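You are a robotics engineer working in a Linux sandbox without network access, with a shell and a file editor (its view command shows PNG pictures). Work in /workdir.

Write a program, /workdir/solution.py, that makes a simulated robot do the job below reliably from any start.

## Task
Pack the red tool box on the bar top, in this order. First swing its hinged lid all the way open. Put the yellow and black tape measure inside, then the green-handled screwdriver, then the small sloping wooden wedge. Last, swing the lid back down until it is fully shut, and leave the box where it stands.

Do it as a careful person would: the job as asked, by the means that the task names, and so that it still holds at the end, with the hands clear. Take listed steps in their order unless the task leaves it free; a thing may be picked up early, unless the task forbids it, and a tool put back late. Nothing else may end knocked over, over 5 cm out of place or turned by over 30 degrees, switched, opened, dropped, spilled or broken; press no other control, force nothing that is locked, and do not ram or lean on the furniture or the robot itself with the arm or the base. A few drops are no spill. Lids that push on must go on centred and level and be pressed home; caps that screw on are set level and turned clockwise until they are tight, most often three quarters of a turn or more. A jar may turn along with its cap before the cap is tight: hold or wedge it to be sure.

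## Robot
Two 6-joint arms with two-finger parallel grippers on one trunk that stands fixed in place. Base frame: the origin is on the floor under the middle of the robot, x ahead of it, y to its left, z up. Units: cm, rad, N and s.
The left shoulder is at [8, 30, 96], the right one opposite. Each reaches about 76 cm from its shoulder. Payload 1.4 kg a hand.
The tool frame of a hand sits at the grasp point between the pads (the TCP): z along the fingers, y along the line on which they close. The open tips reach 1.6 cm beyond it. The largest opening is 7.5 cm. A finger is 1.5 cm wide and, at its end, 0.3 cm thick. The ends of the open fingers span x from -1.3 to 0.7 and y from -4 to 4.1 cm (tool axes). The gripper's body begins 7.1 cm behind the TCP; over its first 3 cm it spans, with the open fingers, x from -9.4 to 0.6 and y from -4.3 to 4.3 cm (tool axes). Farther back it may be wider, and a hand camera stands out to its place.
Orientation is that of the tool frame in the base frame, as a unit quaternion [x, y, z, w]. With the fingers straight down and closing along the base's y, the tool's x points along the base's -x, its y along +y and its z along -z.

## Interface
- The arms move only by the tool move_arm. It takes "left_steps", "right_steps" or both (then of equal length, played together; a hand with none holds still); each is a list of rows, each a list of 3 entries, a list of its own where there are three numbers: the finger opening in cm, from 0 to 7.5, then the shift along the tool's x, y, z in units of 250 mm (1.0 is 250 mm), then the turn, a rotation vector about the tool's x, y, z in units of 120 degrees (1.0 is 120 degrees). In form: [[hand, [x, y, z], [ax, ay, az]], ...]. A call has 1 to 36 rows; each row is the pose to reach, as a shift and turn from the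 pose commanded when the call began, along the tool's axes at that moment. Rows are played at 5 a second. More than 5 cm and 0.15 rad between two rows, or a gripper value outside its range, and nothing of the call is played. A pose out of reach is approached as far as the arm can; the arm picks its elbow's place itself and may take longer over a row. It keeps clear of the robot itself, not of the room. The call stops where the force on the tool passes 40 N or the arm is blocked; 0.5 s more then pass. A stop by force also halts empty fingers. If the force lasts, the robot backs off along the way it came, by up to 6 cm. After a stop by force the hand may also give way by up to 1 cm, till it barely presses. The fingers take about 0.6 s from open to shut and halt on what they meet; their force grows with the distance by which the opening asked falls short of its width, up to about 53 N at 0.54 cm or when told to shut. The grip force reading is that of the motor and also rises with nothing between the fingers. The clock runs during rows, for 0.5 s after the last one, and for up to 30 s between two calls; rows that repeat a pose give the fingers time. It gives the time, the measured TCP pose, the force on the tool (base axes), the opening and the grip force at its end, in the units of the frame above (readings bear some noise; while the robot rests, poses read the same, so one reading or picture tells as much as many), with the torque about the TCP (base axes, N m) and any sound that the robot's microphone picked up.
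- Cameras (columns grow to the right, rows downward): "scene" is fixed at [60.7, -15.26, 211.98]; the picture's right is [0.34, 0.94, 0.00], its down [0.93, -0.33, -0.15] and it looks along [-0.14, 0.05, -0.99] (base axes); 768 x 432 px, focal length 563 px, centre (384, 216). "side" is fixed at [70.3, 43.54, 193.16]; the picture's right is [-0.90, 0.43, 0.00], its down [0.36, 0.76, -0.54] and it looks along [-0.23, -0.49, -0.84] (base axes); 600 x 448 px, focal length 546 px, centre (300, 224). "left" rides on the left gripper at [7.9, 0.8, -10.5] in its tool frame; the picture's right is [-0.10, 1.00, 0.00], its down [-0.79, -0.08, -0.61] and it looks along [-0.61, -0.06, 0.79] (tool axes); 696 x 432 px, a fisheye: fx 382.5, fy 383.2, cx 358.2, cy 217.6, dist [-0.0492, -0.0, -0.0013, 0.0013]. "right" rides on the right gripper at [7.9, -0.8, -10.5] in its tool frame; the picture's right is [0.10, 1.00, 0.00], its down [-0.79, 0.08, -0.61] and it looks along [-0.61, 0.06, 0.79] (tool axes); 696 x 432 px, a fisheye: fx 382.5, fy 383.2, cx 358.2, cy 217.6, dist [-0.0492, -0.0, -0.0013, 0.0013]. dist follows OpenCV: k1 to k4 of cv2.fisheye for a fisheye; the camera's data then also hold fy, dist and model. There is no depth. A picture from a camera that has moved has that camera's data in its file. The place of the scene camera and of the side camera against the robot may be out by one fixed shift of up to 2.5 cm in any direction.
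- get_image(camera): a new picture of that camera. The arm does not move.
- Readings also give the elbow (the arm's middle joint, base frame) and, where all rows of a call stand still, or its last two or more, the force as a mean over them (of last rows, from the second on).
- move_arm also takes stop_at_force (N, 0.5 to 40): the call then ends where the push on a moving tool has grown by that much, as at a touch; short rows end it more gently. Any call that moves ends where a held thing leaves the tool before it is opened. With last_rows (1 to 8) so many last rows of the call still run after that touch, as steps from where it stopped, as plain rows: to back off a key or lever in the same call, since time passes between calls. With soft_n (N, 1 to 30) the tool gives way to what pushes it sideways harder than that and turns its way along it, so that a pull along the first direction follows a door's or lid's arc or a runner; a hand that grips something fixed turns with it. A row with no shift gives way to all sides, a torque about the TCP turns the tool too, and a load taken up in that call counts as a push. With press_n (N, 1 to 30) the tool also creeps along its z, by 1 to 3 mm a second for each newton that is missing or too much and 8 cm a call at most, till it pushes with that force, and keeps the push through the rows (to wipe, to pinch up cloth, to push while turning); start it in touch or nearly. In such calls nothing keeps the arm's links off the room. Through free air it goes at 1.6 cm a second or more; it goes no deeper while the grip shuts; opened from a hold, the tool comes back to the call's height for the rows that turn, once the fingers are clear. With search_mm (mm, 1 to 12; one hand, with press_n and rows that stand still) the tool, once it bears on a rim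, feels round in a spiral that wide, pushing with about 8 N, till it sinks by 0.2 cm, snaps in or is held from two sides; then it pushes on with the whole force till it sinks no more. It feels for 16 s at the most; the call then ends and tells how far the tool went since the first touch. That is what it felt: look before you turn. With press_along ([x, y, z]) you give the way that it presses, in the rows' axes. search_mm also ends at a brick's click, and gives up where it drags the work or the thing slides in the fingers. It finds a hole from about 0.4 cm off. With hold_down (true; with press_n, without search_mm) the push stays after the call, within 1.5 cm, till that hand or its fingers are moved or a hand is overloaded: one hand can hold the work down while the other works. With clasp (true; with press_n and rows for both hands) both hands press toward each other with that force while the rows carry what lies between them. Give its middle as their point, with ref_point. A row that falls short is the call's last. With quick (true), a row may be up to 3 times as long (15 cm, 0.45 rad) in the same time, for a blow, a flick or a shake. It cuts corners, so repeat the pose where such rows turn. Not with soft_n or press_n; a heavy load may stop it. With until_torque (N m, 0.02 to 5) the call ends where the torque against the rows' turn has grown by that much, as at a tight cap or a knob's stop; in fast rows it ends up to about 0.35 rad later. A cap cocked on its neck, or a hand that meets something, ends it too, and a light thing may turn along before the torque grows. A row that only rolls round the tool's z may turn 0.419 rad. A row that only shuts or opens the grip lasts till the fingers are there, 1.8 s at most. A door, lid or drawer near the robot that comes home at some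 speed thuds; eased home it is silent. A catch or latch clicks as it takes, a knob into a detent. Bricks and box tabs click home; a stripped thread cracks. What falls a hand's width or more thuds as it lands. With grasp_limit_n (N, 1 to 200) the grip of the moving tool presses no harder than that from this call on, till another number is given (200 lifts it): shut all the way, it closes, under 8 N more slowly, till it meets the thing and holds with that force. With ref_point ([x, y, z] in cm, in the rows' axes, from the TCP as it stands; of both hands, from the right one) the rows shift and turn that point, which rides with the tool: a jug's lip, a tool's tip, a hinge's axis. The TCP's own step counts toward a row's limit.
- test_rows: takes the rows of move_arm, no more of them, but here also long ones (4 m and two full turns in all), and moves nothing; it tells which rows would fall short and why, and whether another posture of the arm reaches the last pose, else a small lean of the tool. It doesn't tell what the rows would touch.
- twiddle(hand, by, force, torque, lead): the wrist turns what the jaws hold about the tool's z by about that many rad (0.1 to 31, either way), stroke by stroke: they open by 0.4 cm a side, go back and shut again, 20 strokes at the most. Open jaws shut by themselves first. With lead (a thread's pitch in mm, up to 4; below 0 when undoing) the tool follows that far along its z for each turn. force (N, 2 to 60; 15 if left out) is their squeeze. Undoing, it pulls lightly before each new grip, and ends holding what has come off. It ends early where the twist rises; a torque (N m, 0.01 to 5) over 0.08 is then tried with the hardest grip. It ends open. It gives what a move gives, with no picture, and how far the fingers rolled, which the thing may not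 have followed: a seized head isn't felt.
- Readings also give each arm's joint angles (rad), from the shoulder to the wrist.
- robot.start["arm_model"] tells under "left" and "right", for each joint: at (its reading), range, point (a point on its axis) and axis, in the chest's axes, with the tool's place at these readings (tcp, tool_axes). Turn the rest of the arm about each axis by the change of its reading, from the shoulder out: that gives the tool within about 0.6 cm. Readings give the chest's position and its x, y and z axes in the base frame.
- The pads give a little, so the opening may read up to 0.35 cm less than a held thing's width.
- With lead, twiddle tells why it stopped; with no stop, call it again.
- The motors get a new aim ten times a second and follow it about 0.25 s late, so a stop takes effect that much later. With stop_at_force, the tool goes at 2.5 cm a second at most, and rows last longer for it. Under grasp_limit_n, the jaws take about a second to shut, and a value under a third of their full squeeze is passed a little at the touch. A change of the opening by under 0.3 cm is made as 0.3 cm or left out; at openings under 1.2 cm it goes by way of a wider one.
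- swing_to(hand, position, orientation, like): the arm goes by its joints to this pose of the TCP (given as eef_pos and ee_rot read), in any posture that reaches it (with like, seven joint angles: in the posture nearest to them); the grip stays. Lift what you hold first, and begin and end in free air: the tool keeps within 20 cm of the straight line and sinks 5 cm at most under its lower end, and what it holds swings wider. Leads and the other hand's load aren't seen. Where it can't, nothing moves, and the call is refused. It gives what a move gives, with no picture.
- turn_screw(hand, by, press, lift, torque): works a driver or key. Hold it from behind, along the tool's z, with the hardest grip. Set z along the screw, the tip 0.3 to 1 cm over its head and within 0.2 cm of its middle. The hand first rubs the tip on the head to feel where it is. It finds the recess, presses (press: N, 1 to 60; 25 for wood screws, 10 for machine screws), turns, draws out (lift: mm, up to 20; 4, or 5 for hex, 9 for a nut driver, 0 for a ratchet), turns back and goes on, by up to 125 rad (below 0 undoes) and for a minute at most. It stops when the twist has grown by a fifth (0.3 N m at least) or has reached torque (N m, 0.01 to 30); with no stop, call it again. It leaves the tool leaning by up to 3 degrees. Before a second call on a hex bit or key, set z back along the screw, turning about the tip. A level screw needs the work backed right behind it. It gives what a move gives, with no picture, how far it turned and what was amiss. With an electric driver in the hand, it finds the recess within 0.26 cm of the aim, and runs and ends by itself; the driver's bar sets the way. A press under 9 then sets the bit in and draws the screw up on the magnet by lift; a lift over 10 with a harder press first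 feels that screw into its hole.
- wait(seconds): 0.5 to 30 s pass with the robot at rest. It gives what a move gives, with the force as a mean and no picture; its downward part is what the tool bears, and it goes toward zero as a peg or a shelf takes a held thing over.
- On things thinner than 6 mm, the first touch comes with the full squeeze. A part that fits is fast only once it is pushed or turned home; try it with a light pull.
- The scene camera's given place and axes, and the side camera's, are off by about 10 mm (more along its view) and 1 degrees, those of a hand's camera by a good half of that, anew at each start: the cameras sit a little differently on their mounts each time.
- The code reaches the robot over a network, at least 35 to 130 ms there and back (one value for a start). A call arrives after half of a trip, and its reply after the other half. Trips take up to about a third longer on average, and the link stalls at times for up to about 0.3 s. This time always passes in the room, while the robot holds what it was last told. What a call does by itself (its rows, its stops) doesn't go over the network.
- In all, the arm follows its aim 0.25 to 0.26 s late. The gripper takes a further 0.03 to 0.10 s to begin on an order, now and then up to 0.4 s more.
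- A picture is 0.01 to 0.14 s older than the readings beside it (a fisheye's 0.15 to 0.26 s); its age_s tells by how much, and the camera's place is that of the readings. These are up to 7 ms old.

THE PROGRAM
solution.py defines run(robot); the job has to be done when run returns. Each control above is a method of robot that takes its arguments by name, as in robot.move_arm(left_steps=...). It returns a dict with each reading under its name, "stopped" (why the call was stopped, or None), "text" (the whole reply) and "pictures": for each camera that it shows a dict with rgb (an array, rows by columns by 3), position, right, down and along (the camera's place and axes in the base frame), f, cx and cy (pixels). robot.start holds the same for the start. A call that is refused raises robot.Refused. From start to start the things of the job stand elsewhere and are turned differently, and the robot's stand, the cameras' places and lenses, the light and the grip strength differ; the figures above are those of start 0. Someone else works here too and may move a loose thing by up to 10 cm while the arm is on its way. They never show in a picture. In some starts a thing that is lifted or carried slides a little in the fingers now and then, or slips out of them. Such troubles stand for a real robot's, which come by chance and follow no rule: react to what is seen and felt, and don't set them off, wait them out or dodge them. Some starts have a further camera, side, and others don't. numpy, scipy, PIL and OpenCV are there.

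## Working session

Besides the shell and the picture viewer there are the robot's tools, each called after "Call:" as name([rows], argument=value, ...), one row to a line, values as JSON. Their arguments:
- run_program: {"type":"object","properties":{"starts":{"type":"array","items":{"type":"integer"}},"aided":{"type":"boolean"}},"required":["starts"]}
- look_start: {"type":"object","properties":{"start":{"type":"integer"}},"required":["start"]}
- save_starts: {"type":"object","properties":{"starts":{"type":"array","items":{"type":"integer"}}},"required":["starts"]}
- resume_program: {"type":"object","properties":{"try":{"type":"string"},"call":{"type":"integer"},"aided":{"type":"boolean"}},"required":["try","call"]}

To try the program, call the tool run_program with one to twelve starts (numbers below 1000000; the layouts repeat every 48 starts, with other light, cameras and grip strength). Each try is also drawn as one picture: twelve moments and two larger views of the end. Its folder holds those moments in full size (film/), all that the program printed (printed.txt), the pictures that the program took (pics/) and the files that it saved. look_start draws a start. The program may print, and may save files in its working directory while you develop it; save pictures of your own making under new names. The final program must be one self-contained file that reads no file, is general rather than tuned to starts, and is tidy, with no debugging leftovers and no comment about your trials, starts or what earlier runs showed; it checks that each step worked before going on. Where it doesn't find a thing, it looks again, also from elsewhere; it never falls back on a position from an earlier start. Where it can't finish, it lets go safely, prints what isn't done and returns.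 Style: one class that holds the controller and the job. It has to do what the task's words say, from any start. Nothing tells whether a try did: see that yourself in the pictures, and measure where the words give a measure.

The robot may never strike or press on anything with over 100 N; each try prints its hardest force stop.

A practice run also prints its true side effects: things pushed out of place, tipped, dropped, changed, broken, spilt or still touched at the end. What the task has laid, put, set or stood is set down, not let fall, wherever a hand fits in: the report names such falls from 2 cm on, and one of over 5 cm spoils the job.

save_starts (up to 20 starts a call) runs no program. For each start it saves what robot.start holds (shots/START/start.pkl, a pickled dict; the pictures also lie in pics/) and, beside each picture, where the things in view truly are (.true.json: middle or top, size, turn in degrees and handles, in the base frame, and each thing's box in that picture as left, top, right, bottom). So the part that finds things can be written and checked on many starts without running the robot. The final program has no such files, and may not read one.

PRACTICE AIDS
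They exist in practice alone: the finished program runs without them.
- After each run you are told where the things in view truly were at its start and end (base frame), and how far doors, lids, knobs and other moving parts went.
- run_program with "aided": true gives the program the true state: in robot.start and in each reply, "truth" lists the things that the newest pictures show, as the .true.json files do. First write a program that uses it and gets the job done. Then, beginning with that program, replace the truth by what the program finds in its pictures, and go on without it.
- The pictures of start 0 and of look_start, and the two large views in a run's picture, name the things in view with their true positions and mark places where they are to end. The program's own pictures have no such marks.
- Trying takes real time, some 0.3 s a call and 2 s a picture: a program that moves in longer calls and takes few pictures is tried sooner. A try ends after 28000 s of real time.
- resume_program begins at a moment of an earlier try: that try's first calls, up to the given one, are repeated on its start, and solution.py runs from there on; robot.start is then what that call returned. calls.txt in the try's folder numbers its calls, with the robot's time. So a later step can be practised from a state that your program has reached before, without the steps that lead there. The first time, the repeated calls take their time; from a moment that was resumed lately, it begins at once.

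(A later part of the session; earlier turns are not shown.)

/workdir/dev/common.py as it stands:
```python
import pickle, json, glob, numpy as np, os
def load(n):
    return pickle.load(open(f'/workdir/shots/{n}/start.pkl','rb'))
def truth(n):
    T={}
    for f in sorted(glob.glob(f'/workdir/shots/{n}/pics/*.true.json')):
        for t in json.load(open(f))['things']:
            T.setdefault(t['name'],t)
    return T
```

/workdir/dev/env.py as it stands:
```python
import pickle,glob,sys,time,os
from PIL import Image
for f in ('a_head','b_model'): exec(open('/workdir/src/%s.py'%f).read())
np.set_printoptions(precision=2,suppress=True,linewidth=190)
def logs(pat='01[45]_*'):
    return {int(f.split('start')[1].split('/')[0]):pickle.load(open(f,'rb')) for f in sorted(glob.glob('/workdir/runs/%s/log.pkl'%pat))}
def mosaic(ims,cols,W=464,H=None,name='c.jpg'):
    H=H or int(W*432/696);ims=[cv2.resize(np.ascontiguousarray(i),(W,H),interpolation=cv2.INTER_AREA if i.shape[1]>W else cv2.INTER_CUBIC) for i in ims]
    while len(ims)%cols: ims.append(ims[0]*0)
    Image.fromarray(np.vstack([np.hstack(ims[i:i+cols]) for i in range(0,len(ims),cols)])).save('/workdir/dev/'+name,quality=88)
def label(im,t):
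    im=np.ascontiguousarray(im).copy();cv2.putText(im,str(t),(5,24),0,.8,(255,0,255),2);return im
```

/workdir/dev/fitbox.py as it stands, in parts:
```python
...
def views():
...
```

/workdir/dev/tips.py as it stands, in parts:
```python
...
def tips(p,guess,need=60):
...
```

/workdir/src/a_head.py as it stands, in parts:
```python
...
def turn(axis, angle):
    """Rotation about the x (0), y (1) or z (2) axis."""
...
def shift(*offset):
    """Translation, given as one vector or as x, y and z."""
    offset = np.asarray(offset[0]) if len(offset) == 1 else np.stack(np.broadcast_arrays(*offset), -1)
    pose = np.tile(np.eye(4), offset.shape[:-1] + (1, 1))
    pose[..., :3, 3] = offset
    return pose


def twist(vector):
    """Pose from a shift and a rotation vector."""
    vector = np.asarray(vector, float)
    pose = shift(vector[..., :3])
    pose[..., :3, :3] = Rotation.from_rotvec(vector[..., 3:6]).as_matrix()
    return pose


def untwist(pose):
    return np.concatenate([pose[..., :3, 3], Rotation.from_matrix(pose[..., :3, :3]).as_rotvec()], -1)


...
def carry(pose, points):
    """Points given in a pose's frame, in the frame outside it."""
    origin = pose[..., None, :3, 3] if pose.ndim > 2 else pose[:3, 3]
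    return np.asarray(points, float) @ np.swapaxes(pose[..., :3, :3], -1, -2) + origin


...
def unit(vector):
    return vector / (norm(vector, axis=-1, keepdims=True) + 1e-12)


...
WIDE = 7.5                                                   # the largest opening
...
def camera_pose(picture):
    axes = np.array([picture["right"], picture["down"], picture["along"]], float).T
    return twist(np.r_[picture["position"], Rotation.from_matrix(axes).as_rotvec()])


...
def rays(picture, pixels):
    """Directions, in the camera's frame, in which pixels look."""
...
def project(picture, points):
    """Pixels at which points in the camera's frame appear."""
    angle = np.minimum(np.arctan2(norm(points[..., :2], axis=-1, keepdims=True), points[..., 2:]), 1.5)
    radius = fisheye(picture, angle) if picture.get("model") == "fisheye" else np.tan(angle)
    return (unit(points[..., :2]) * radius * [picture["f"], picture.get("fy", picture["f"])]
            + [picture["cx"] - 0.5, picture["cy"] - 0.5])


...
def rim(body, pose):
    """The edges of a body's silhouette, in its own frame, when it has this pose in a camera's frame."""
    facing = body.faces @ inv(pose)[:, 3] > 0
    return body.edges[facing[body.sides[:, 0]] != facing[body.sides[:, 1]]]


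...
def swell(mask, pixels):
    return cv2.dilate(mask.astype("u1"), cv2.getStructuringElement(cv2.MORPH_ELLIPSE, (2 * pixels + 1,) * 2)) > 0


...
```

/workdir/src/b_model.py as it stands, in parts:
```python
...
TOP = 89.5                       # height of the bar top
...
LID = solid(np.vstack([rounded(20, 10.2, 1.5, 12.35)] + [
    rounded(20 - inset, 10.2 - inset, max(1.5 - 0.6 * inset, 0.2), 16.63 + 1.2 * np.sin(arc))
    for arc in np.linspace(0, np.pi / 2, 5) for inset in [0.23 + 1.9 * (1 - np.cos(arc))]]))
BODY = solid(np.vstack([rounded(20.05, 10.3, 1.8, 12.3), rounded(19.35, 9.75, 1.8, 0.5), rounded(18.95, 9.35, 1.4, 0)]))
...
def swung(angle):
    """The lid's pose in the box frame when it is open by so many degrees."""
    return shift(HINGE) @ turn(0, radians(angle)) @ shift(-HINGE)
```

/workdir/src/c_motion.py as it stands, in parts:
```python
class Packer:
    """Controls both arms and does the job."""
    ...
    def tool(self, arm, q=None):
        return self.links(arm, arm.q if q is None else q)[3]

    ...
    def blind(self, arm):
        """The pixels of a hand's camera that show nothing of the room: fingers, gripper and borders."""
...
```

View /workdir/dev/c.jpg

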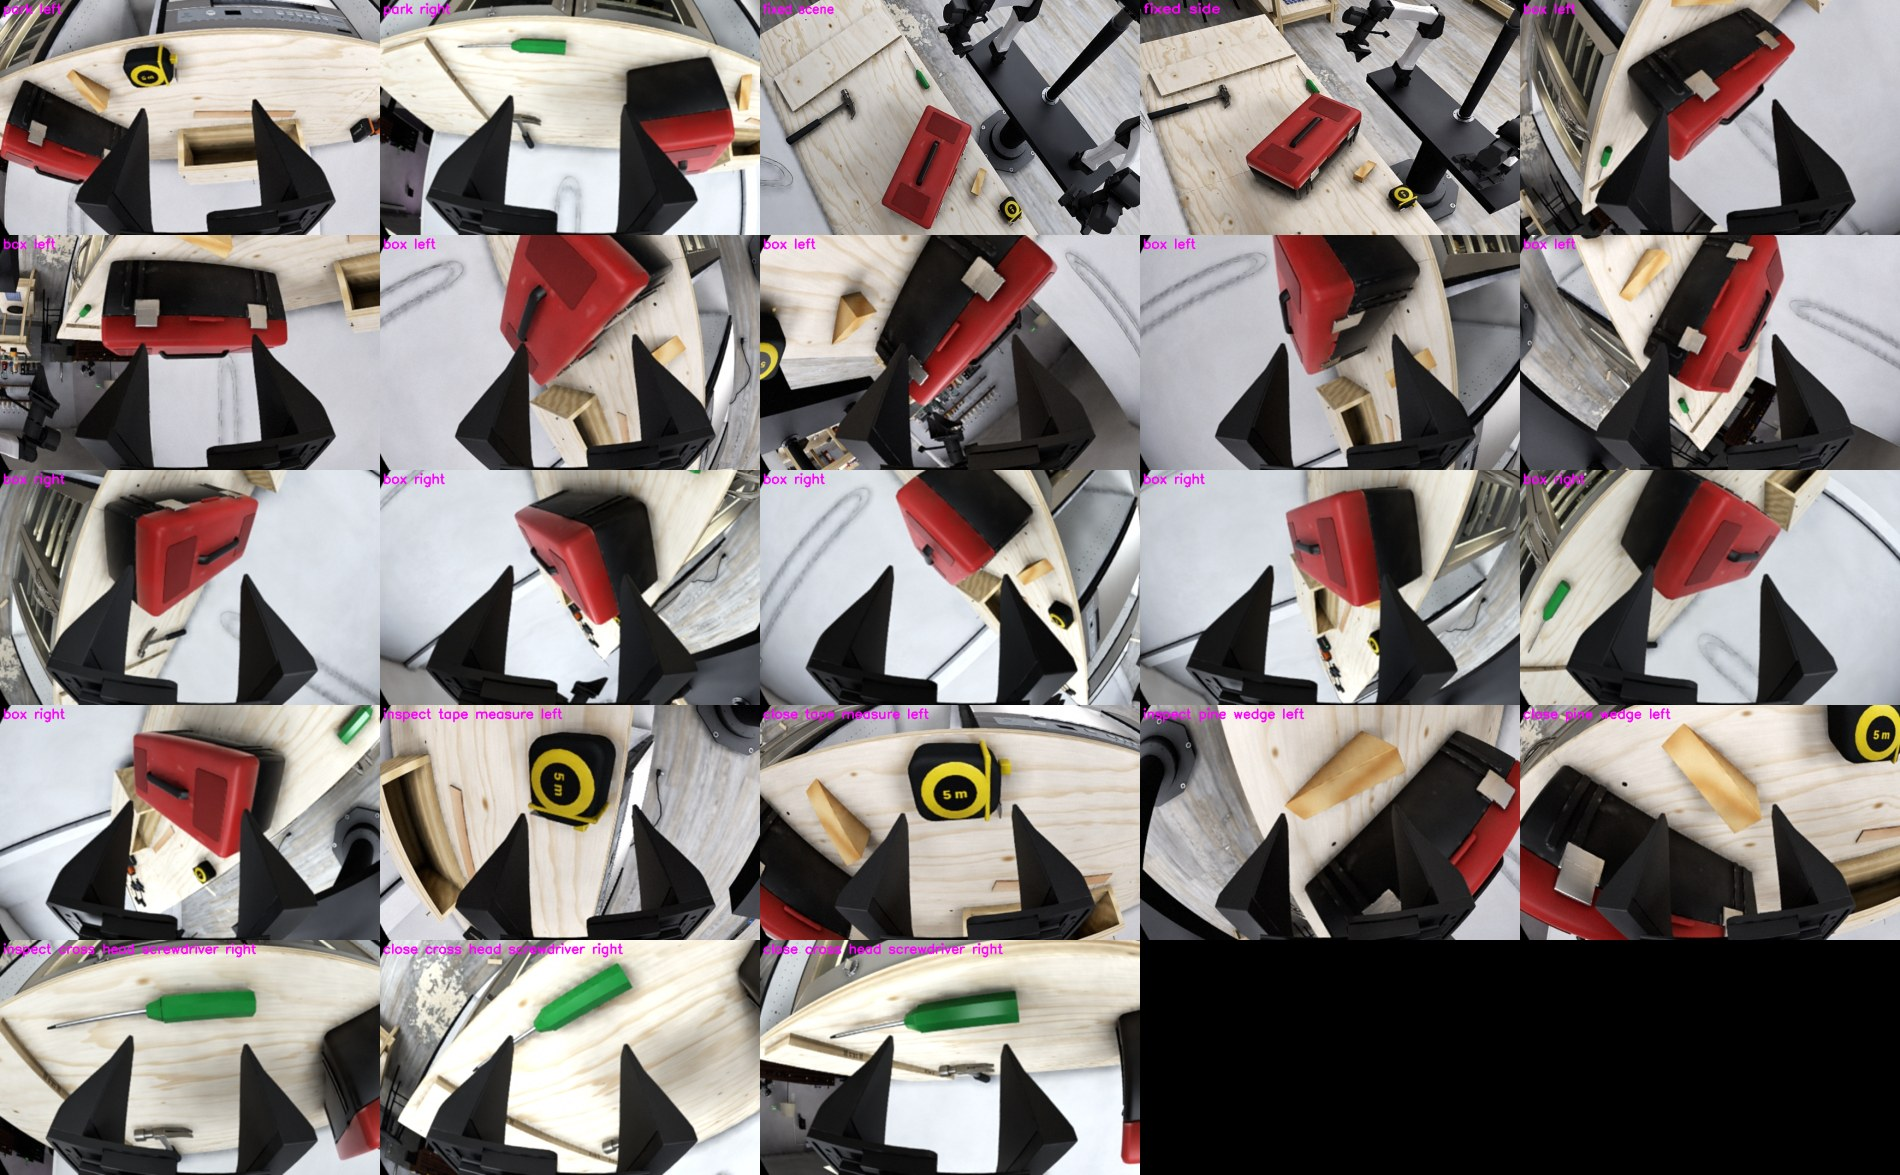

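```bash
cd /workdir/dev; cat > l4.py <<'E'
from env import *
L=logs();ims=[]
for n in L:
    for e in L[n]:
        if e['tag']=='close tape measure' or (e['tag']=='inspect tape measure' and len(ims)%3==0):
            t=e['truth']['tape measure'];p=e['p'];c=project(p,carry(inv(camera_pose(p)),t['centre'])).astype(int)
            im=np.pad(p['rgb'],((130,130),(130,130),(0,0)));ims.append(label(im[c[1]:c[1]+260,c[0]:c[0]+260],n))
mosaic(ims[:12],4,480,480)
E
python l4.py
```

```text
(no output)
```

View /workdir/dev/c.jpg

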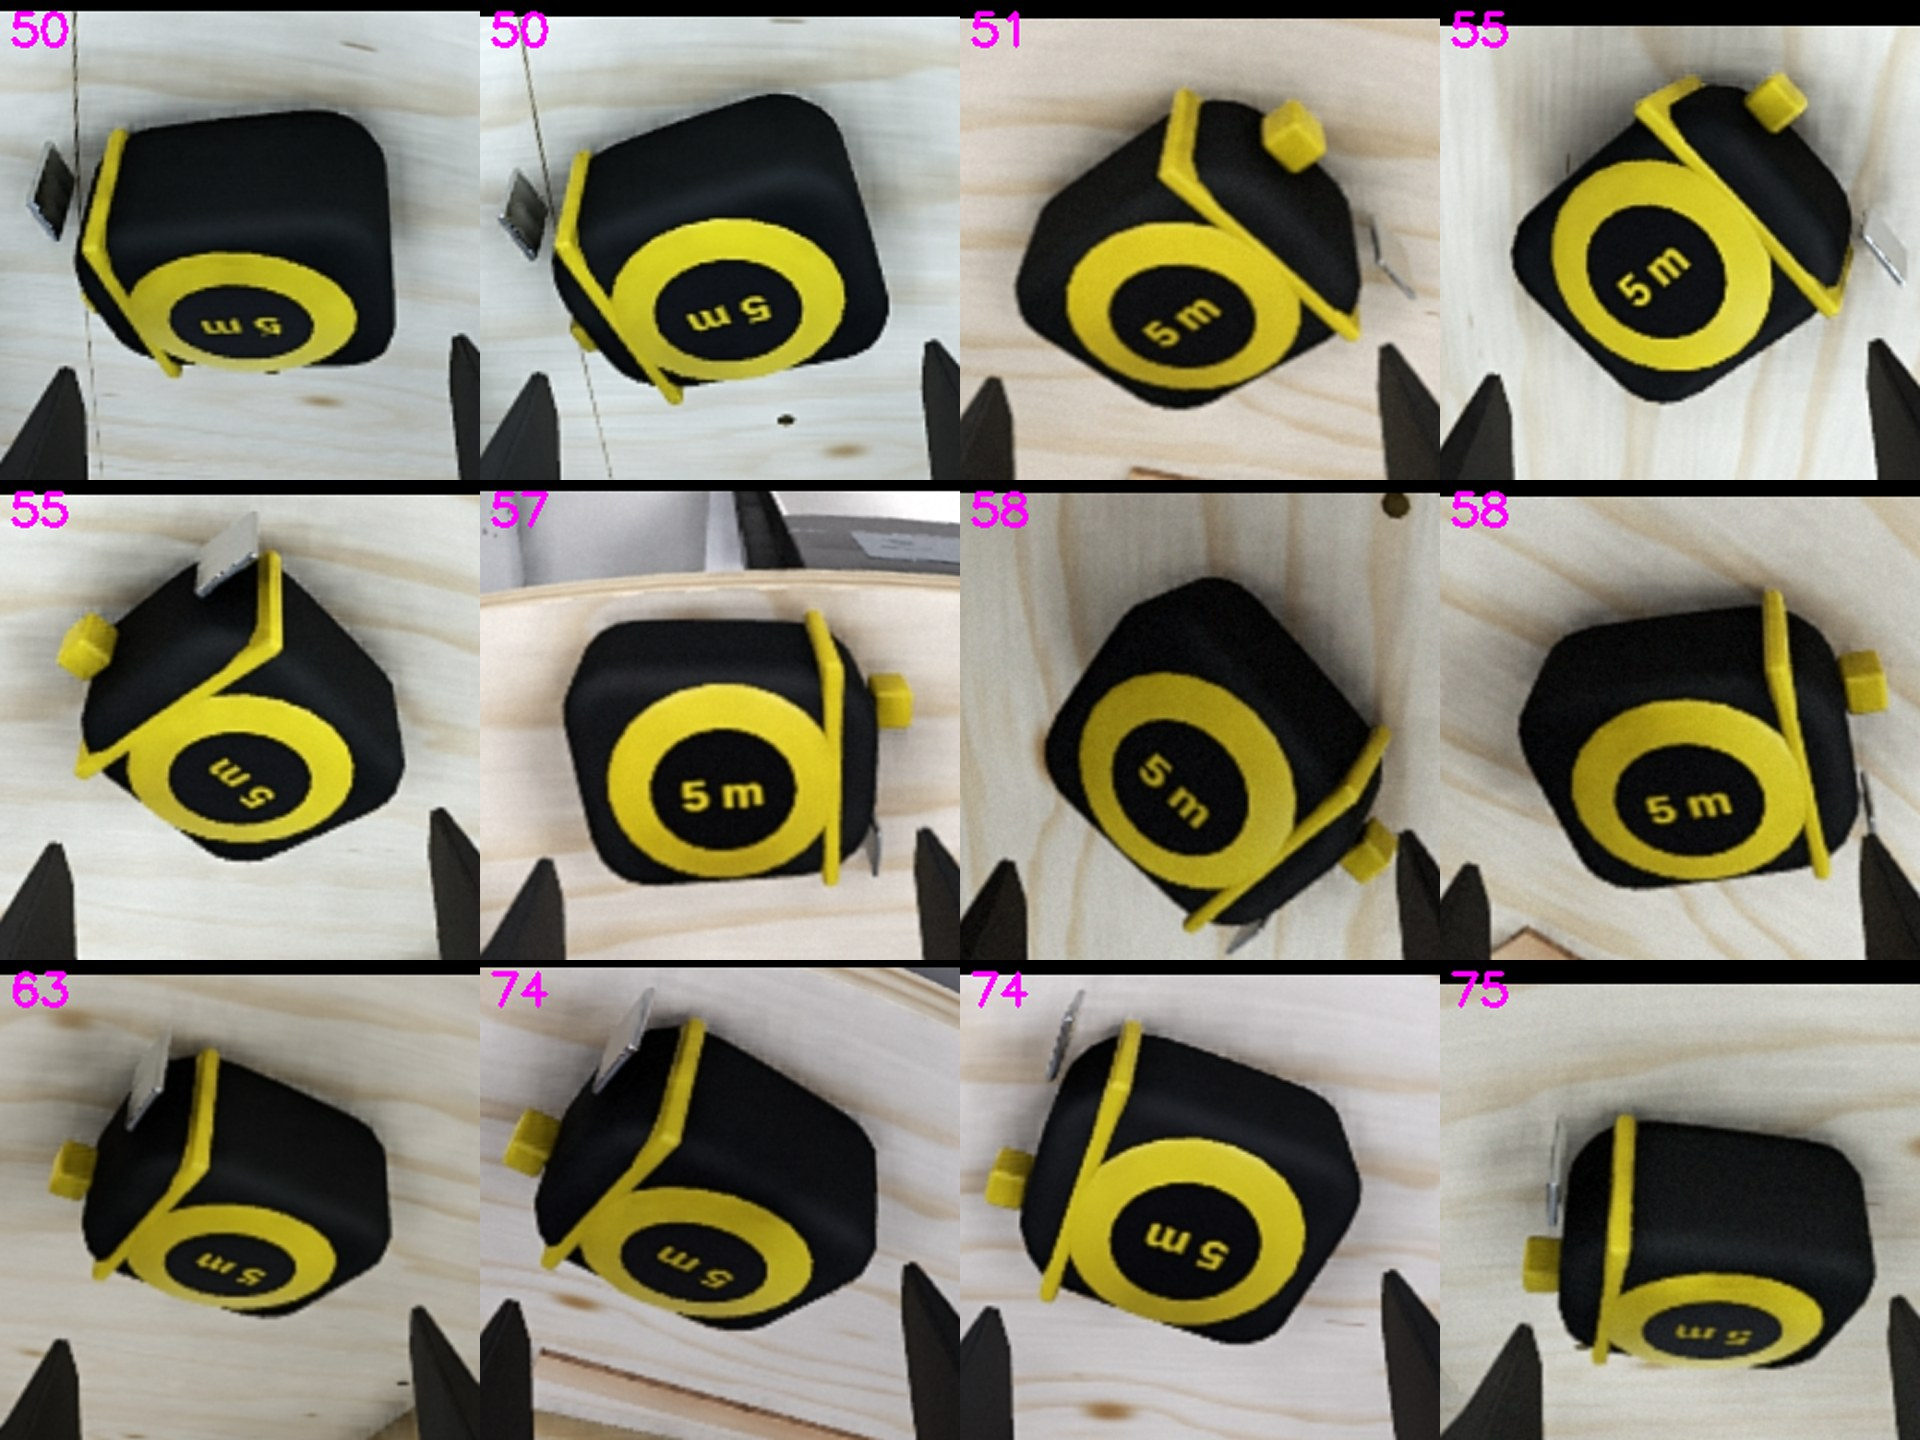

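```bash
cd /workdir/src; cat > a2_fit.py <<'E'
def outline(picture, mask, hidden, most=200):
    """Rays along a mask's border, each set on the sharpest change of colour, and the outward normals there."""
    contours = cv2.findContours(mask.astype("u1"), cv2.RETR_LIST, cv2.CHAIN_APPROX_NONE)[0]
    pixels = np.vstack([np.zeros((0, 2), int)] + [contour[:, 0] for contour in contours if len(contour) > 12])
    pixels = pixels[~hidden[pixels[:, 1], pixels[:, 0]]]
    pixels = pixels[::1 + len(pixels) // most]
    if not len(pixels):
        return Record(rays=np.zeros((0, 3)), normals=np.zeros((0, 3)), focal=picture["f"])
    slopes = np.gradient(cv2.GaussianBlur(mask.astype("f4"), (0, 0), 1.6))
    out = -unit(np.stack([slope[pixels[:, 1], pixels[:, 0]] for slope in slopes[::-1]], -1))
    steps = np.arange(-2.5, 3.6, 0.5)
    probes = (pixels[:, None] + out[:, None] * steps[:, None]).astype("f4")
    profiles = cv2.remap(cv2.GaussianBlur(picture["rgb"].astype("f4"), (0, 0), 0.7), probes, None, cv2.INTER_LINEAR)
    change = norm(profiles[:, 2:] - profiles[:, :-2], axis=-1)
    change = np.maximum(change - 0.6 * change.max(1, keepdims=True), 0) + 1e-9
    pixels = pixels + out * (change @ steps[1:-1] / change.sum(1))[:, None]
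    directions = rays(picture, pixels)
    normals = unit(np.cross(rays(picture, pixels + out[:, ::-1] * [-1, 1]), directions))
    return Record(rays=directions, normals=normals, focal=picture["f"])


def misfit(body, pose, border):
    """By how many pixels a border's rays pass outside a body, the points they pass and the normals there."""
    ends = carry(pose, rim(body, pose))
    if not len(ends):
        return np.full(len(border.rays), 1e3), border.rays, border.normals
    planes = unit(np.cross(ends[:, 0], ends[:, 1]))
    planes *= -np.sign(planes @ carry(pose, body.corners.mean(0)))[:, None]
    gaps = np.where(border.normals @ planes.T > 0.6, border.rays @ planes.T, -1)
    planes, (first, last) = planes[gaps.argmax(1)], ends[gaps.argmax(1)].transpose(1, 0, 2)
    along = np.cross(border.rays, planes)
    share = (first * along).sum(1) / (((first - last) * along).sum(1) + 1e-12)
    points = first + np.clip(share, 0, 1)[:, None] * (last - first)
    beyond = np.maximum(abs((unit(points) * along).sum(1)) - 0.02, 0)
    return np.copysign(np.hypot(gaps.max(1), beyond), gaps.max(1)) * border.focal, points, planes


def fit(place, spread, parts, coarse, rounds=14, start=None):
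    """Parameters that lay bodies on borders, and how firmly the borders fix them.

    parts holds (body, border); place gives their poses in the camera's frame for a stack of parameters.
    spread is the parameters' likely size, and coarse the misfit in pixels that is likely at first."""
    values = np.zeros(len(spread)) if start is None else np.array(start)
    nudges = 1e-4 * np.vstack([np.zeros(len(spread)), np.eye(len(spread))])
    prior = np.diag(np.power(spread, -2.0))
    for scale in np.maximum(np.geomspace(coarse, 0.8, rounds), 1.5):
        firmness, pull = 0 * prior, prior @ values
        for (body, border), poses in zip(parts, place(values + nudges)):
            gaps, points, planes = misfit(body, poses[0], border)
            moves = (carry(poses[1:] @ inv(poses[0]), points) - points) / 1e-4
            slopes = -(moves * planes).sum(-1) / norm(points, axis=1) * border.focal
            weighed = slopes * (0.25 / scale ** 2 / (1 + (gaps / scale) ** 2) ** 2)
            firmness, pull = firmness + weighed @ slopes.T, pull + weighed @ gaps
        values = values - np.linalg.solve(firmness + prior, pull)
    return values, firmness


def agreement(parts, poses, within=2.0):
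    """The share of the borders' rays that graze one of their bodies."""
    hits = {}
    for (body, border), pose in zip(parts, poses):
        key = id(border.rays)
        hits[key] = hits.get(key, False) | (abs(misfit(body, pose, border)[0]) < within)
    return sum(hit.sum() for hit in hits.values()) / (sum(len(hit) for hit in hits.values()) + 5)


def blobs(mask, smallest):
    """The connected parts of a mask that have at least so many pixels, the largest first."""
    count, labels, stats, _ = cv2.connectedComponentsWithStats(mask.astype("u1"))
    order = sorted(range(1, count), key=lambda k: -stats[k, 4])
    return [labels == k for k in order[:8] if stats[k, 4] >= smallest]


def fingertips(picture, expected):
    """The pixels of the two fingertips' inner corners near where they are expected; nan where one isn't clear."""
    grey = cv2.GaussianBlur(picture["rgb"].astype("f4").mean(2), (0, 0), 0.7)
    found = np.full((2, 2), np.nan)
    for k, (column, row) in enumerate(expected.astype(int)):
        window = cv2.resize(grey[row - 45:row + 60, column - 45:column + 45], None, fx=4, fy=4)
        dark, light = np.percentile(window[-60:], 10), np.percentile(window[:240], 60)
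        labels = cv2.connectedComponents((window < (dark + light) / 2).astype("u1"))[1]
        finger = labels == 1 + np.bincount(labels[-1], minlength=2)[1:].argmax()
        top = finger.any(1).argmax()
        widths = finger[top + 24:top + 80].sum(1)
        if light - dark > 60 and 4 < top < 330 and 15 < widths.min() and widths.max() < 130:
            rows = finger[top + 24:top + 64]
            inner = rows.argmax(1) if column == int(expected[:, 0].max()) else 360 - rows[:, ::-1].argmax(1)
            found[k] = column - 45.5 + inner.mean() / 4, row - 45.5 + top / 4
    return found


E
cat > ../dev/t1.py <<'E'
from env import *
exec(open('/workdir/src/a2_fit.py').read())
L=logs()
# colour statistics
rows=[]
for n in L:
    for e in L[n]:
        if e['tag'] in('park','fixed') or e['tag'].startswith('close'):
            im=e['p']['rgb'].astype(float);s=im.sum(2);print(n,e['tag'][:12],e['cam'],np.median(im[s>np.percentile(s,60)],0),np.percentile(s,[5,95])/3)
    if n>57:break
E
cd ../dev; python t1.py
```

```text
50 park left [228. 236. 240.] [ 19.   248.33]
50 park right [253. 252. 246.] [ 22.67 254.67]
50 fixed scene [203. 198. 194.] [ 15.67 204.67]
50 fixed side [197. 202. 200.] [  7. 217.]
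50 close tape m left [211. 220. 222.] [ 18.33 232.67]
50 close pine w left [219. 224. 227.] [ 10.33 244.  ]
50 close cross  right [224. 217. 202.] [ 19.   232.33]
50 close cross  right [221. 217. 210.] [ 20.33 236.67]
51 park left [215. 207. 203.] [ 18.67 216.33]
51 park right [226. 235. 238.] [ 20.67 252.  ]
51 fixed scene [220. 221. 215.] [ 14.   233.67]
51 fixed side [222. 215. 204.] [  7. 235.]
51 close tape m left [216. 208. 198.] [ 17.   215.33]
51 close pine w left [213. 204. 189.] [ 11.67 215.  ]
51 close cross  right [234. 245. 248.] [ 21.33 248.33]
51 close cross  right [214. 224. 229.] [ 24. 232.]
55 park left [235. 241. 244.] [ 20.   247.33]
55 park right [203. 196. 185.] [ 14.   203.33]
55 fixed scene [204. 201. 194.] [ 31.67 216.33]
55 fixed side [225. 228. 228.] [ 28.67 236.  ]
55 close tape m left [224. 227. 222.] [ 18.33 237.67]
55 close pine w left [201. 204. 198.] [ 10.33 216.67]
55 close cross  right [213. 206. 193.] [ 18.33 212.  ]
55 close cross  right [209. 203. 193.] [ 15.33 208.67]
57 park left [229. 219. 218.] [ 17.33 234.33]
57 park right [239. 241. 234.] [ 18.67 247.67]
57 fixed scene [197. 195. 194.] [ 10.33 209.  ]
57 fixed side [212. 205. 198.] [  9. 218.]
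57 close tape m left [219. 211. 202.] [ 14. 224.]
57 close pine w left [222. 210. 199.] [ 11.   228.67]
57 close cross  right [254. 252. 241.] [ 30.67 254.67]
57 close cross  right [242. 244. 243.] [ 17.33 250.67]
58 park left [200. 202. 200.] [ 13.33 208.33]
58 park right [236. 223. 216.] [ 14.   240.33]
58 fixed scene [206. 197. 191.] [ 19.33 211.67]
58 fixed side [181. 174. 170.] [ 13.67 186.33]
58 close tape m left [207. 205. 201.] [ 13. 226.]
58 close pine w left [219. 214. 202.] [ 11.67 225.33]
58 close cross  right [186. 175. 161.] [  9.67 186.33]
58 close cross  right [201. 193. 188.] [ 16.67 204.67]
```

```bash
cd /workdir/src; cat > a3_colour.py <<'E'
def colours(picture):
    """Masks of the colours that tell the things apart, judged against the picture's pale parts."""
    image = cv2.GaussianBlur(picture["rgb"].astype("f4"), (0, 0), 0.7)
    sample = image[::4, ::4].reshape(-1, 3)
    pale = np.median(np.vstack([sample[sample.min(1) > np.maximum(0.75 * sample.max(1), 130)], [[210] * 3] * 200]), 0)
    red, green, blue = (image / pale).transpose(2, 0, 1)
    total = red + green + 0.2
    lid = red - green - 1.5 * np.maximum(green - blue, 0) - 0.5 * np.maximum(blue - green - 0.07, 0) > 0.12 * total
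    return Record(lid=lid, dark=(np.maximum(red, green) < 0.42) & ~lid,
                  green=green - np.maximum(red, blue) > 0.09 * total,
                  yellow=(green - blue > 0.2 * total) & (abs(red - green) < 0.27 * (green - blue)),
                  wood=(red - blue > 0.125 * total) & (red - green > 0.22 * (green - blue)) & ~lid & (red > 0.25))


E
cat > d_see.py <<'E'
    # ------------------------------------------------------------ seeing

    def look(self, arm):
        return self.view(self.robot.get_image(camera=arm.name)["pictures"][arm.name], arm)

    def view(self, picture, arm=None):
        """A picture with its colours, its camera's pose and the pixels that the robot itself hides."""
        view = Record(picture=picture, arm=arm, masks=colours(picture))
        if arm:
            view.q, view.camera, view.hidden = arm.q, self.tool(arm) @ arm.mount, swell(self.blind(arm), 7)
        else:
            view.camera, view.hidden = camera_pose(picture), np.pad(np.zeros_like(view.masks.lid[4:-4, 4:-4]), 4,
                                                                    constant_values=True)
        return view

    @staticmethod
    def box_parts(view):
        """The borders of lid and body that a view shows."""
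        lid = np.any([np.zeros_like(view.hidden)] + blobs(view.masks.lid, 400), 0)
        dark = cv2.morphologyEx(view.masks.dark.astype("u1"), cv2.MORPH_OPEN, np.ones((5, 5))) > 0
        return [(LID, outline(view.picture, lid, view.hidden)),
                (BODY, outline(view.picture, lid | dark, view.hidden | swell(lid, 4), 500))]

    def find_box(self, view):
        """The pose of the shut box, with its lip toward the robot, from a view of all its lid; or None."""
        best, found = 0.45, None
        for blob in blobs(view.masks.lid, 1500)[:2]:
            ray = view.camera[:3, :3] @ rays(view.picture, np.argwhere(blob).mean(0)[::-1])
            middle = view.camera[:3, 3] + ray * (TOP + 15.5 - view.camera[2, 3]) / ray[2]
            parts = [(LID, outline(view.picture, blob, view.hidden))]
            for yaw in np.arange(0, np.pi, 0.4):
                def pose(values):
                    return shift(values[..., :3] + [*middle[:2], TOP]) @ turn(2, yaw + values[..., 3])

                box = pose(fit(lambda values: [inv(view.camera) @ pose(values)], [10, 10, 2, 0.5], parts, 40)[0])
                score = agreement(parts, [inv(view.camera) @ box], 3)
                if score > best and abs(box[2, 3] - TOP) < 7:
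                    best, found = score, shift(0, 0, TOP - box[2, 3]) @ box @ turn(2, np.pi * (box[0, 1] > 0))
        return found

    def fit_box(self, view, coarse, lid=None):
        """The camera's pose in the box frame, as the box's outline shows it, with the root of its firmness."""
        start, parts = inv(view.camera) @ self.box, self.box_parts(view)
        centre = shift(start[:3, 3])

        def place(values):
            box = twist(values[..., :6] * [0, 0, 0, 1, 1, 1]) @ shift(values[..., :3]) @ start
            return [box @ swung(self.lid), box]

        values, firmness = fit(place, [2, 2, 2, 0.06, 0.06, 0.06], parts, coarse, 18)
        poses = place(values)
        good = agreement(parts[:1], poses[:1]), agreement(parts[1:], poses[1:]) * len(parts[1][1].rays)
        spread = inv(firmness + np.diag([0.01] * 3 + [10] * 3)) + np.diag([0.07] * 3 + [0.003] * 3) ** 2
        return Record(q=view.q, camera=inv(poses[1]), root=np.linalg.cholesky(inv(spread)).T, good=good,
                      tries=len(parts[0][1].rays))

    def see_fingers(self, view):
        """Notes where the open fingertips show, which tells how the camera sits on its mount."""
        arm = view.arm
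        corners = np.array([[0.7, -WIDE / 2, 1.58], [0.7, WIDE / 2, 1.58]])
        arm.tips.append(fingertips(view.picture, project(arm.lens, carry(inv(arm.stated_mount), corners))))

    def calibrate(self):
        """Fits the box's pose and each arm's joint offsets, base shift and camera mount to all views so far."""
        corners = np.array([[0.7, -WIDE / 2, 1.58], [0.7, WIDE / 2, 1.58]])
        spread = np.r_[0.02, 0.02, 0.02, 0.04, 0.04, 0.08, 0.8, 0.8, 1.2, [0.4] * 3, [0.013] * 3]
        box = self.box

        def errors(values):
            self.box = shift(*values[:2], 0) @ box @ turn(2, values[2])
            found = [values[:3] / [20, 20, 1]]
            for arm, own in zip(self.arms, values[3:].reshape(2, -1)):
                arm.offsets, arm.base, arm.mount = own[:6], own[6:9], arm.stated_mount @ twist(own[9:])
                found.append(own / spread)
                if arm.views:
                    cameras = self.tool(arm, np.array([seen.q for seen in arm.views])) @ arm.mount
                    misses = untwist(inv(cameras) @ self.box @ [seen.camera for seen in arm.views])
                    found += [seen.root @ miss for seen, miss in zip(arm.views, misses)]
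                for pixels, expected in zip(np.swapaxes(arm.tips, 0, 1), project(arm.lens, carry(inv(arm.mount), corners))):
                    pixels = pixels[np.isfinite(pixels[:, 0])]
                    found += [(np.median(pixels, 0) - expected) / 0.4] if len(pixels) else []
            return np.concatenate(found)

        solution = least_squares(errors, np.zeros(33), loss="soft_l1", f_scale=2, x_scale=np.r_[1, 1, 0.03, spread, spread])
        return errors(solution.x)

E
cat > ../dev/off.py <<'E'
from env import *
src=''.join(open('/workdir/src/%s.py'%f).read() for f in ('a2_fit','a3_colour','b_model','c_motion','d_see'))
exec(src)
class Fake:
    def __init__(s,log):
        s.start={'pictures':{}}
        for e in log[:2]:
            h=e['cam'];s.start['pictures'][h]=e['p'];s.start[h+'_joint angles']=np.insert(e['q'][h],2,0);s.start[h+'_gripper_width']=7.5
def getview(P,e):
    for a in P.arms: a.q=e['q'][a.name];a.width=e['width'][a.name]
    return P.view(e['p'],{'left':P.left,'right':P.right}.get(e['cam']))
def draw(im,p,body,pose,col):
    k=im.shape[1]/p['rgb'].shape[1]
    for a,b in carry(pose,rim(body,pose)):
        cv2.polylines(im,[(((project(p,np.linspace(a,b,12))+.5)*k-.5)*16).astype('i4')],False,col,1,cv2.LINE_AA,4)
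E
cat > ../dev/t2.py <<'E'
from off import *
L=logs();out={}
for n in L:
    t0=time.time();log=L[n];P=Packer(Fake(log));tb=log[-1]['truth']['tool box']['centre']
    B=[P.find_box(getview(P,e)) for e in log[:4] if e['tag'] in('fixed','park')]
    print(n,'found',[None if b is None else (np.r_[b[:2,3]-tb[:2],np.degrees(np.arctan2(b[1,0],b[0,0]))]).round(1).tolist() for b in B],'%.1f'%(time.time()-t0))
    P.box=B[2];s=''
    for e in log[:2]: P.see_fingers(getview(P,e))
    for e in log:
        if e['tag'] in('box','park'):
            v=getview(P,e);P.see_fingers(v);r=P.fit_box(v,30 if len(v.arm.views)<2 else 12);s+=' %s%.2f/%d'%(e['cam'][0],*r.good)
            if r.good[0]>.5 and r.good[1]>15 and r.tries>50:
                v.arm.views.append(r);res=P.calibrate()
    print(s);b=P.box
    print('   box',b[:2,3]-tb[:2],'%.2f'%np.degrees(np.arctan2(b[1,0],b[0,0])),'rms %.2f max %.1f'%(np.sqrt(np.mean(res**2)),abs(res).max()),'%.1fs'%(time.time()-t0))
    for a in P.arms:
        E=np.array([untwist(inv(P.tool(a,v.q)@a.mount)@P.box@v.camera) for v in a.views])
        print('   ',np.degrees(a.offsets).round(1),a.base.round(1),untwist(inv(a.stated_mount)@a.mount)*[1,1,1,57,57,57],np.median(abs(E),0)*[1,1,1,57,57,57],np.isfinite(np.array(a.tips)[:,:,0]).sum(0),np.nanstd(a.tips,0).max().round(1))
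    out[n]=dict(box=P.box,arms={a.name:(a.offsets,a.base,a.mount) for a in P.arms})
pickle.dump(out,open('cal.pkl','wb'))
E
cd ../dev; python t2.py
```

```text
50 found [[9.6, 6.2, 30.0], [-1.0, 0.2, 30.6], [-0.2, -3.9, 29.4], [0.6, 0.4, 29.8]] 0.5
 l0.68/69 r0.74/70 l0.69/74 l0.62/64 l0.72/56 l0.61/67 l0.56/71 l0.57/58 r0.66/52 r0.79/59 r0.76/79 r0.75/82 r0.84/64 r0.66/94
   box [0.14 0.07] 29.78 rms 1.24 max 4.9 7.9s
    [ 0.1  0.8 -0.5 -0.1  2.6 -2.2] [-0.1 -0.7 -0.1] [-0.53 -0.56  0.24 -0.66  0.36  0.32] [0.39 0.49 0.25 0.39 0.52 0.32] [3 7] 0.4
    [-0.1 -0.3 -0.4 -0.2  0.8  1. ] [ 0.1  0.7 -0.5] [ 0.19 -0.43  0.2  -0.75 -0.57 -0.54] [0.32 0.3  0.19 0.53 0.29 0.15] [4 4] 0.2
51 found [[0.5, -6.2, 20.5], [1.1, -2.1, 24.9], [0.8, 0.1, 29.8], [0.1, 0.2, 30.6]] 0.3
 l0.77/37 r0.74/60 l0.72/64 l0.73/86 l0.71/75 l0.63/24 l0.67/68 l0.56/101 r0.80/81 r0.65/65 r0.79/87 r0.66/37 r0.86/103 r0.67/66
   box [-0.37 -0.27] 29.80 rms 1.03 max 3.6 6.7s
    [-0.3  0.6  0.2  0.7 -1.4  2.6] [0.2 0.  0.1] [ 0.06 -0.56  0.28 -0.44 -0.28  0.23] [0.3  0.23 0.2  0.24 0.33 0.1 ] [4 7] 4.9
    [ 0.2 -0.6  0.2 -0.8  0.3 -0.9] [-0.2 -0.  -0.4] [ 0.14 -0.48 -1.43 -0.16 -0.14 -0.31] [0.34 0.29 0.22 0.26 0.35 0.17] [4 4] 5.6
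55 found [[-5.5, -3.7, 34.0], [-0.4, 3.0, 42.2], [-0.8, 0.4, 30.3], [1.4, 0.4, 30.1]] 0.3
 l0.57/89 r0.78/64 l0.63/75 l0.65/44 l0.55/70 l0.51/49 l0.62/61 l0.73/38 r0.76/77 r0.67/56 r0.72/28 r0.81/28 r0.87/145 r0.91/143
   box [-0.92 -0.18] 29.51 rms 1.19 max 4.5 9.1s
    [ 0.2 -0.2 -0.  -0.1 -1.6 -0.6] [-0.6 -0.1 -0.2] [-0.35 -0.44 -0.07 -0.9   0.73  0.85] [0.15 0.1  0.27 0.2  0.23 0.22] [4 7] 3.2
    [-1.2  0.2 -1.3  4.5 -3.5  1.8] [ 0.6  0.1 -1.1] [-0.09 -0.69 -0.98 -0.4   0.27 -0.3 ] [0.25 0.25 0.07 0.21 0.29 0.1 ] [4 6] 8.5
57 found [[-0.7, -0.4, 23.8], [-2.6, -1.5, 29.7], [1.6, -1.3, 30.1], [2.1, -0.6, 30.4]] 0.4
 l0.73/48 r0.82/73 l0.76/71 l0.76/78 l0.59/42 l0.64/45 l0.68/49 l0.58/74 r0.66/45 r0.84/75 r0.87/61 r0.78/61 r0.74/90 r0.70/60
   box [-0.46  0.4 ] 30.52 rms 1.16 max 3.7 7.3s
    [-0.1 -0.2  1.   1.5  0.8  0.1] [ 0.3 -0.4  0.1] [-0.4  -0.75 -0.28 -0.6   0.49  0.28] [0.2  0.38 0.18 0.6  0.4  0.31] [3 6] 0.2
    [ 0.6 -0.4 -0.5 -1.   1.1  1.7] [-0.3  0.4 -0.6] [ 0.58 -0.5   0.15 -0.4  -0.41 -0.04] [0.32 0.55 0.24 0.55 0.31 0.28] [5 3] 0.2
58 found [[-2.4, -0.3, 16.2], [0.6, 1.4, 31.2], [1.8, -0.5, 30.2], [0.6, 1.1, 30.6]] 0.6
 l0.67/79 r0.72/40 l0.71/92 l0.63/70 l0.61/62 l0.53/64 l0.64/59 l0.76/49 r0.77/62 r0.75/77 r0.70/66 r0.65/33 r0.89/80 r0.77/31
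   box [-0.5  -0.19] 30.35 rms 1.19 max 3.8 9.9s
    [-1.2 -0.4  0.1  2.3 -2.2  6.2] [ 0.6 -0.3 -0.5] [ 0.16 -0.83  0.51 -0.62 -0.03 -0.27] [0.26 0.17 0.13 0.34 0.33 0.42] [2 7] 0.5
    [ 0.1 -0.2 -0.4 -0.7  0.5  0.7] [-0.6  0.3 -0.6] [ 0.34  0.02 -0.62 -0.23 -0.14 -0.15] [0.23 0.36 0.23 0.41 0.26 0.24] [4 4] 0.8
63 found [[-2.1, 4.0, 28.9], [-1.7, 0.6, 35.8], [1.4, -1.8, 30.5], [-0.0, 1.0, 30.5]] 0.5
 l0.69/32 r0.92/37 l0.68/63 l0.64/61 l0.57/76 l0.67/31 l0.65/48 l0.74/29 r0.84/116 r0.68/59 r0.35/55 r0.90/51 r0.67/55 r0.87/74
   box [-1.19 -1.05] 28.79 rms 1.06 max 3.1 8.8s
    [ 1.6  0.1 -0.6 -2.2  2.5  0. ] [-1.2 -0.7 -0.2] [ 0.04 -0.73 -1.25 -1.07 -0.43  0.96] [0.31 0.35 0.16 0.35 0.27 0.19] [4 6] 0.3
    [-0.7 -0.4  1.2  5.1  1.4  0.2] [ 1.2  0.7 -0.4] [ 0.33 -0.08  0.29 -1.03 -0.39 -0.03] [0.29 0.32 0.16 0.3  0.44 0.13] [3 3] 7.5
74 found [[-0.9, -1.3, 28.1], [-0.5, -1.3, 28.0], [-0.3, 0.4, 30.6], [0.1, 0.3, 29.7]] 0.3
 l0.65/31 r0.74/42 l0.74/63 l0.76/95 l0.59/70 l0.80/40 l0.51/97 l0.78/72 r0.82/80 r0.57/64 r0.67/53 r0.81/72 r0.87/73 r0.65/69
   box [-1.33 -0.46] 29.45 rms 1.08 max 3.8 7.2s
    [ 0.4  0.2 -0.3  1.1  0.1  1.1] [-0.5 -0.2 -0.2] [ 0.25 -0.2   0.56 -1.22  0.04  0.65] [0.31 0.3  0.27 0.39 0.35 0.13] [4 7] 0.3
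    [-0.6 -0.5 -0.4  4.3 -0.3  1.1] [ 0.5  0.2 -0.9] [ 0.21  0.25  0.69 -0.25  0.33  0.34] [0.3  0.42 0.23 0.36 0.26 0.14] [4 3] 0.3
75 found [[3.8, -0.2, 24.7], [0.1, 1.9, 35.4], None, [-2.3, -0.4, 30.3]] 0.3Traceback (most recent call last):
  File "/workdir/dev/t2.py", line 11, in <module>
    v=getview(P,e);P.see_fingers(v);r=P.fit_box(v,30 if len(v.arm.views)<2 else 12);s+=' %s%.2f/%d'%(e['cam'][0],*r.good)
                                      ~~~~~~~~~^^^^^^^^^^^^^^^^^^^^^^^^^^^^^^^^^^^^
  File "<string>", line 402, in fit_box
ValueError: matmul: Input operand 1 does not have enough dimensions (has 0, gufunc core with signature (n?,k),(k,m?)->(n?,m?) requires 1)
```

```bash
cd /workdir/dev; cat > t3.py <<'E'
from off import *
L=logs();ims=[];corners = np.array([[0.7, -WIDE / 2, 1.58], [0.7, WIDE / 2, 1.58]])
for n in L:
    log=L[n];P=Packer(Fake(log))
    for a in P.arms:
        pics=[e['p']['rgb'] for e in log if e['cam']==a.name and e['tag'] in('park','box')]
        mx=np.max([cv2.GaussianBlur(p,(0,0),.5) for p in pics],0);ex=project(a.lens,carry(inv(a.stated_mount),corners))
        f=fingertips(dict(rgb=mx),ex);print(n,a.name,ex.ravel(),(f-ex).ravel(),a.stated_mount[:3,3],a.lens['f'],a.lens['cx'],a.lens['cy'])
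        if len(ims)<8:
            im=cv2.resize(mx[130:300,200:520],None,fx=3,fy=3)
            for pts,c in((ex,(255,0,0)),(f,(0,255,0))):
                for p in pts:
                    if np.isfinite(p[0]):cv2.circle(im,tuple(((p+.5-[200,130])*3).astype(int)),3,c,-1)
            ims.append(im)
mosaic(ims,2,960,510)
E
python t3.py
```

```text
50 left [257.87 181.75 455.69 164.91] [ 9.6  10.25 12.91  9.84] [  7.9    0.81 -10.49] 382.5 358.2 217.6
50 right [259.99 163.86 458.15 180.41] [-2.18  5.39  0.4   7.34] [  7.87  -0.79 -10.49] 382.5 358.2 217.6
51 left [257.04 181.51 455.19 164.75] [-1.33 12.24  2.2  11.  ] [  7.87   0.83 -10.47] 382.5 358.2 217.6
51 right [260.11 163.92 458.01 180.88] [  6.8   15.08 -11.14  14.12] [  7.9   -0.81 -10.48] 382.5 358.2 217.6
55 left [258.   180.88 455.29 164.19] [4.07 7.12 3.18 4.81] [  7.93   0.82 -10.52] 382.5 358.2 217.6
55 right [256.88 164.85 455.41 181.11] [ 7.12 17.65 -6.12 17.14] [  7.88  -0.71 -10.46] 382.5 358.2 217.6
57 left [259.09 181.95 456.62 165.52] [ 8.57 16.3   4.93 16.23] [  7.94   0.77 -10.5 ] 382.5 358.2 217.6
57 right [256.95 163.84 455.16 180.42] [-13.16  10.91 -11.59  10.33] [  7.88  -0.7  -10.49] 382.5 358.2 217.6
58 left [259.09 181.37 456.11 164.82] [-7.2  16.63  0.15 17.18] [  7.96   0.75 -10.53] 382.5 358.2 217.6
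58 right [258.32 165.84 455.96 182.23] [ -2.74   0.16 -11.58  -0.48] [  7.95  -0.71 -10.49] 382.5 358.2 217.6
63 left [257.81 181.78 455.86 165.64] [ 9.56 15.22 -6.07 13.36] [  7.89   0.81 -10.48] 382.5 358.2 217.6
63 right [260.79 164.67 458.89 181.9 ] [-8.04 -5.17 -4.27 -5.4 ] [  7.89  -0.84 -10.47] 382.5 358.2 217.6
74 left [260.   181.54 457.4  165.25] [-10.64  -2.29  -3.34  -6.  ] [  7.93   0.72 -10.52] 382.5 358.2 217.6
74 right [258.55 166.46 455.77 183.13] [-12.47 -10.21  -3.79 -10.88] [  7.97  -0.75 -10.51] 382.5 358.2 217.6
75 left [258.44 181.65 456.53 165.4 ] [18.25  1.85 11.35  2.85] [  7.88   0.75 -10.49] 382.5 358.2 217.6
75 right [261.23 166.31 458.72 183.16] [ 7.67 -3.81  0.67 -2.41] [  7.95  -0.84 -10.49] 382.5 358.2 217.6
87 left [257.22 181.67 455.36 164.76] [-0.37 10.08 -8.27 10.99] [  7.89   0.77 -10.48] 382.5 358.2 217.6
87 right [258.98 166.54 456.59 182.58] [2.28 1.96 2.59 4.17] [  7.95  -0.8  -10.49] 382.5 358.2 217.6
90 left [256.5  181.37 454.29 164.45] [-17.27 -14.87  -3.05 -17.95] [  7.88   0.84 -10.5 ] 382.5 358.2 217.6
90 right [258.46 164.31 457.25 180.86] [ 2.66 -3.31 -8.76 -3.11] [  7.85  -0.77 -10.44] 382.5 358.2 217.6
92 left [258.08 180.46 455.3  163.7 ] [11.87 14.29  0.47 15.05] [  7.91   0.82 -10.54] 382.5 358.2 217.6
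92 right [259.1  163.96 457.48 180.48] [ -8.79   0.29 -18.25  -0.23] [  7.87  -0.77 -10.47] 382.5 358.2 217.6
95 left [258.79 180.49 456.4  163.88] [  6.33   0.76 -13.53   4.62] [  7.91   0.74 -10.51] 382.5 358.2 217.6
95 right [260.25 166.45 457.09 183.08] [11.59 15.8   4.44 15.42] [  8.    -0.8  -10.52] 382.5 358.2 217.6
```

View /workdir/dev/c.jpg

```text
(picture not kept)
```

```bash
cd /workdir/dev; cat > t4.py <<'E'
from off import *
from common import load
L=logs();corners = np.array([[0.7, -WIDE / 2, 1.58], [0.7, WIDE / 2, 1.58]]);R={'left':[],'right':[]};M={'left':[],'right':[]}
class F:pass
for n in range(48):
    f=F();f.start=load(n);P=Packer(f)
    for a in P.arms:
        ex=project(a.lens,carry(inv(a.stated_mount),corners));R[a.name].append(fingertips(a.lens,ex));M[a.name].append(a.stated_mount)
for n in L:
    log=L[n];P=Packer(Fake(log))
    for a in P.arms:
        pics=[e['p']['rgb'] for e in log if e['cam']==a.name and e['tag'] in('park','box')]
        mx=np.max([cv2.GaussianBlur(p,(0,0),.5) for p in pics],0);ex=project(a.lens,carry(inv(a.stated_mount),corners))
        R[a.name].append(fingertips(dict(rgb=mx),ex))
for h in R:
    A=np.array(R[h]);ok=np.isfinite(A).all((1,2));m=A[ok].mean(0);Mm=np.mean(M[h],0);print(h,ok.sum(),m.ravel(),A[ok].std(0).ravel(),project(a.lens,carry(inv(Mm),corners)).ravel())
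    d=rays(a.lens,m)@Mm[:3,:3].T;print([Mm[:3,3]+d[i]*(y-Mm[1,3])/d[i,1] for i,y in enumerate((-3.75,3.75))],Mm[:3,3], np.std(M[h],0)[:3,3])
    print(np.std(A[ok,1,0]-A[ok,0,0]),np.std(A[ok,1,1]-A[ok,0,1]))
E
python t4.py
```

```text
left 37 [259.95 185.49 456.26 169.34] [10.04 11.14  8.38  8.69] [258.49 181.48 456.14 164.79]
[array([ 0.49, -3.75,  1.62]), array([0.53, 3.75, 1.53])] [  7.92   0.78 -10.5 ] [0.04 0.04 0.08]
10.872020870270507 7.94203226839503
right 17 [258.81 166.43 453.16 183.49] [10.22  8.69  9.26  8.11] [259.16 164.94 457.03 181.58]
[array([ 0.67, -3.75,  1.51]), array([0.37, 3.75, 1.95])] [  7.91  -0.78 -10.48] [0.06 0.05 0.06]
8.35969768036461 1.3103923182320862
```

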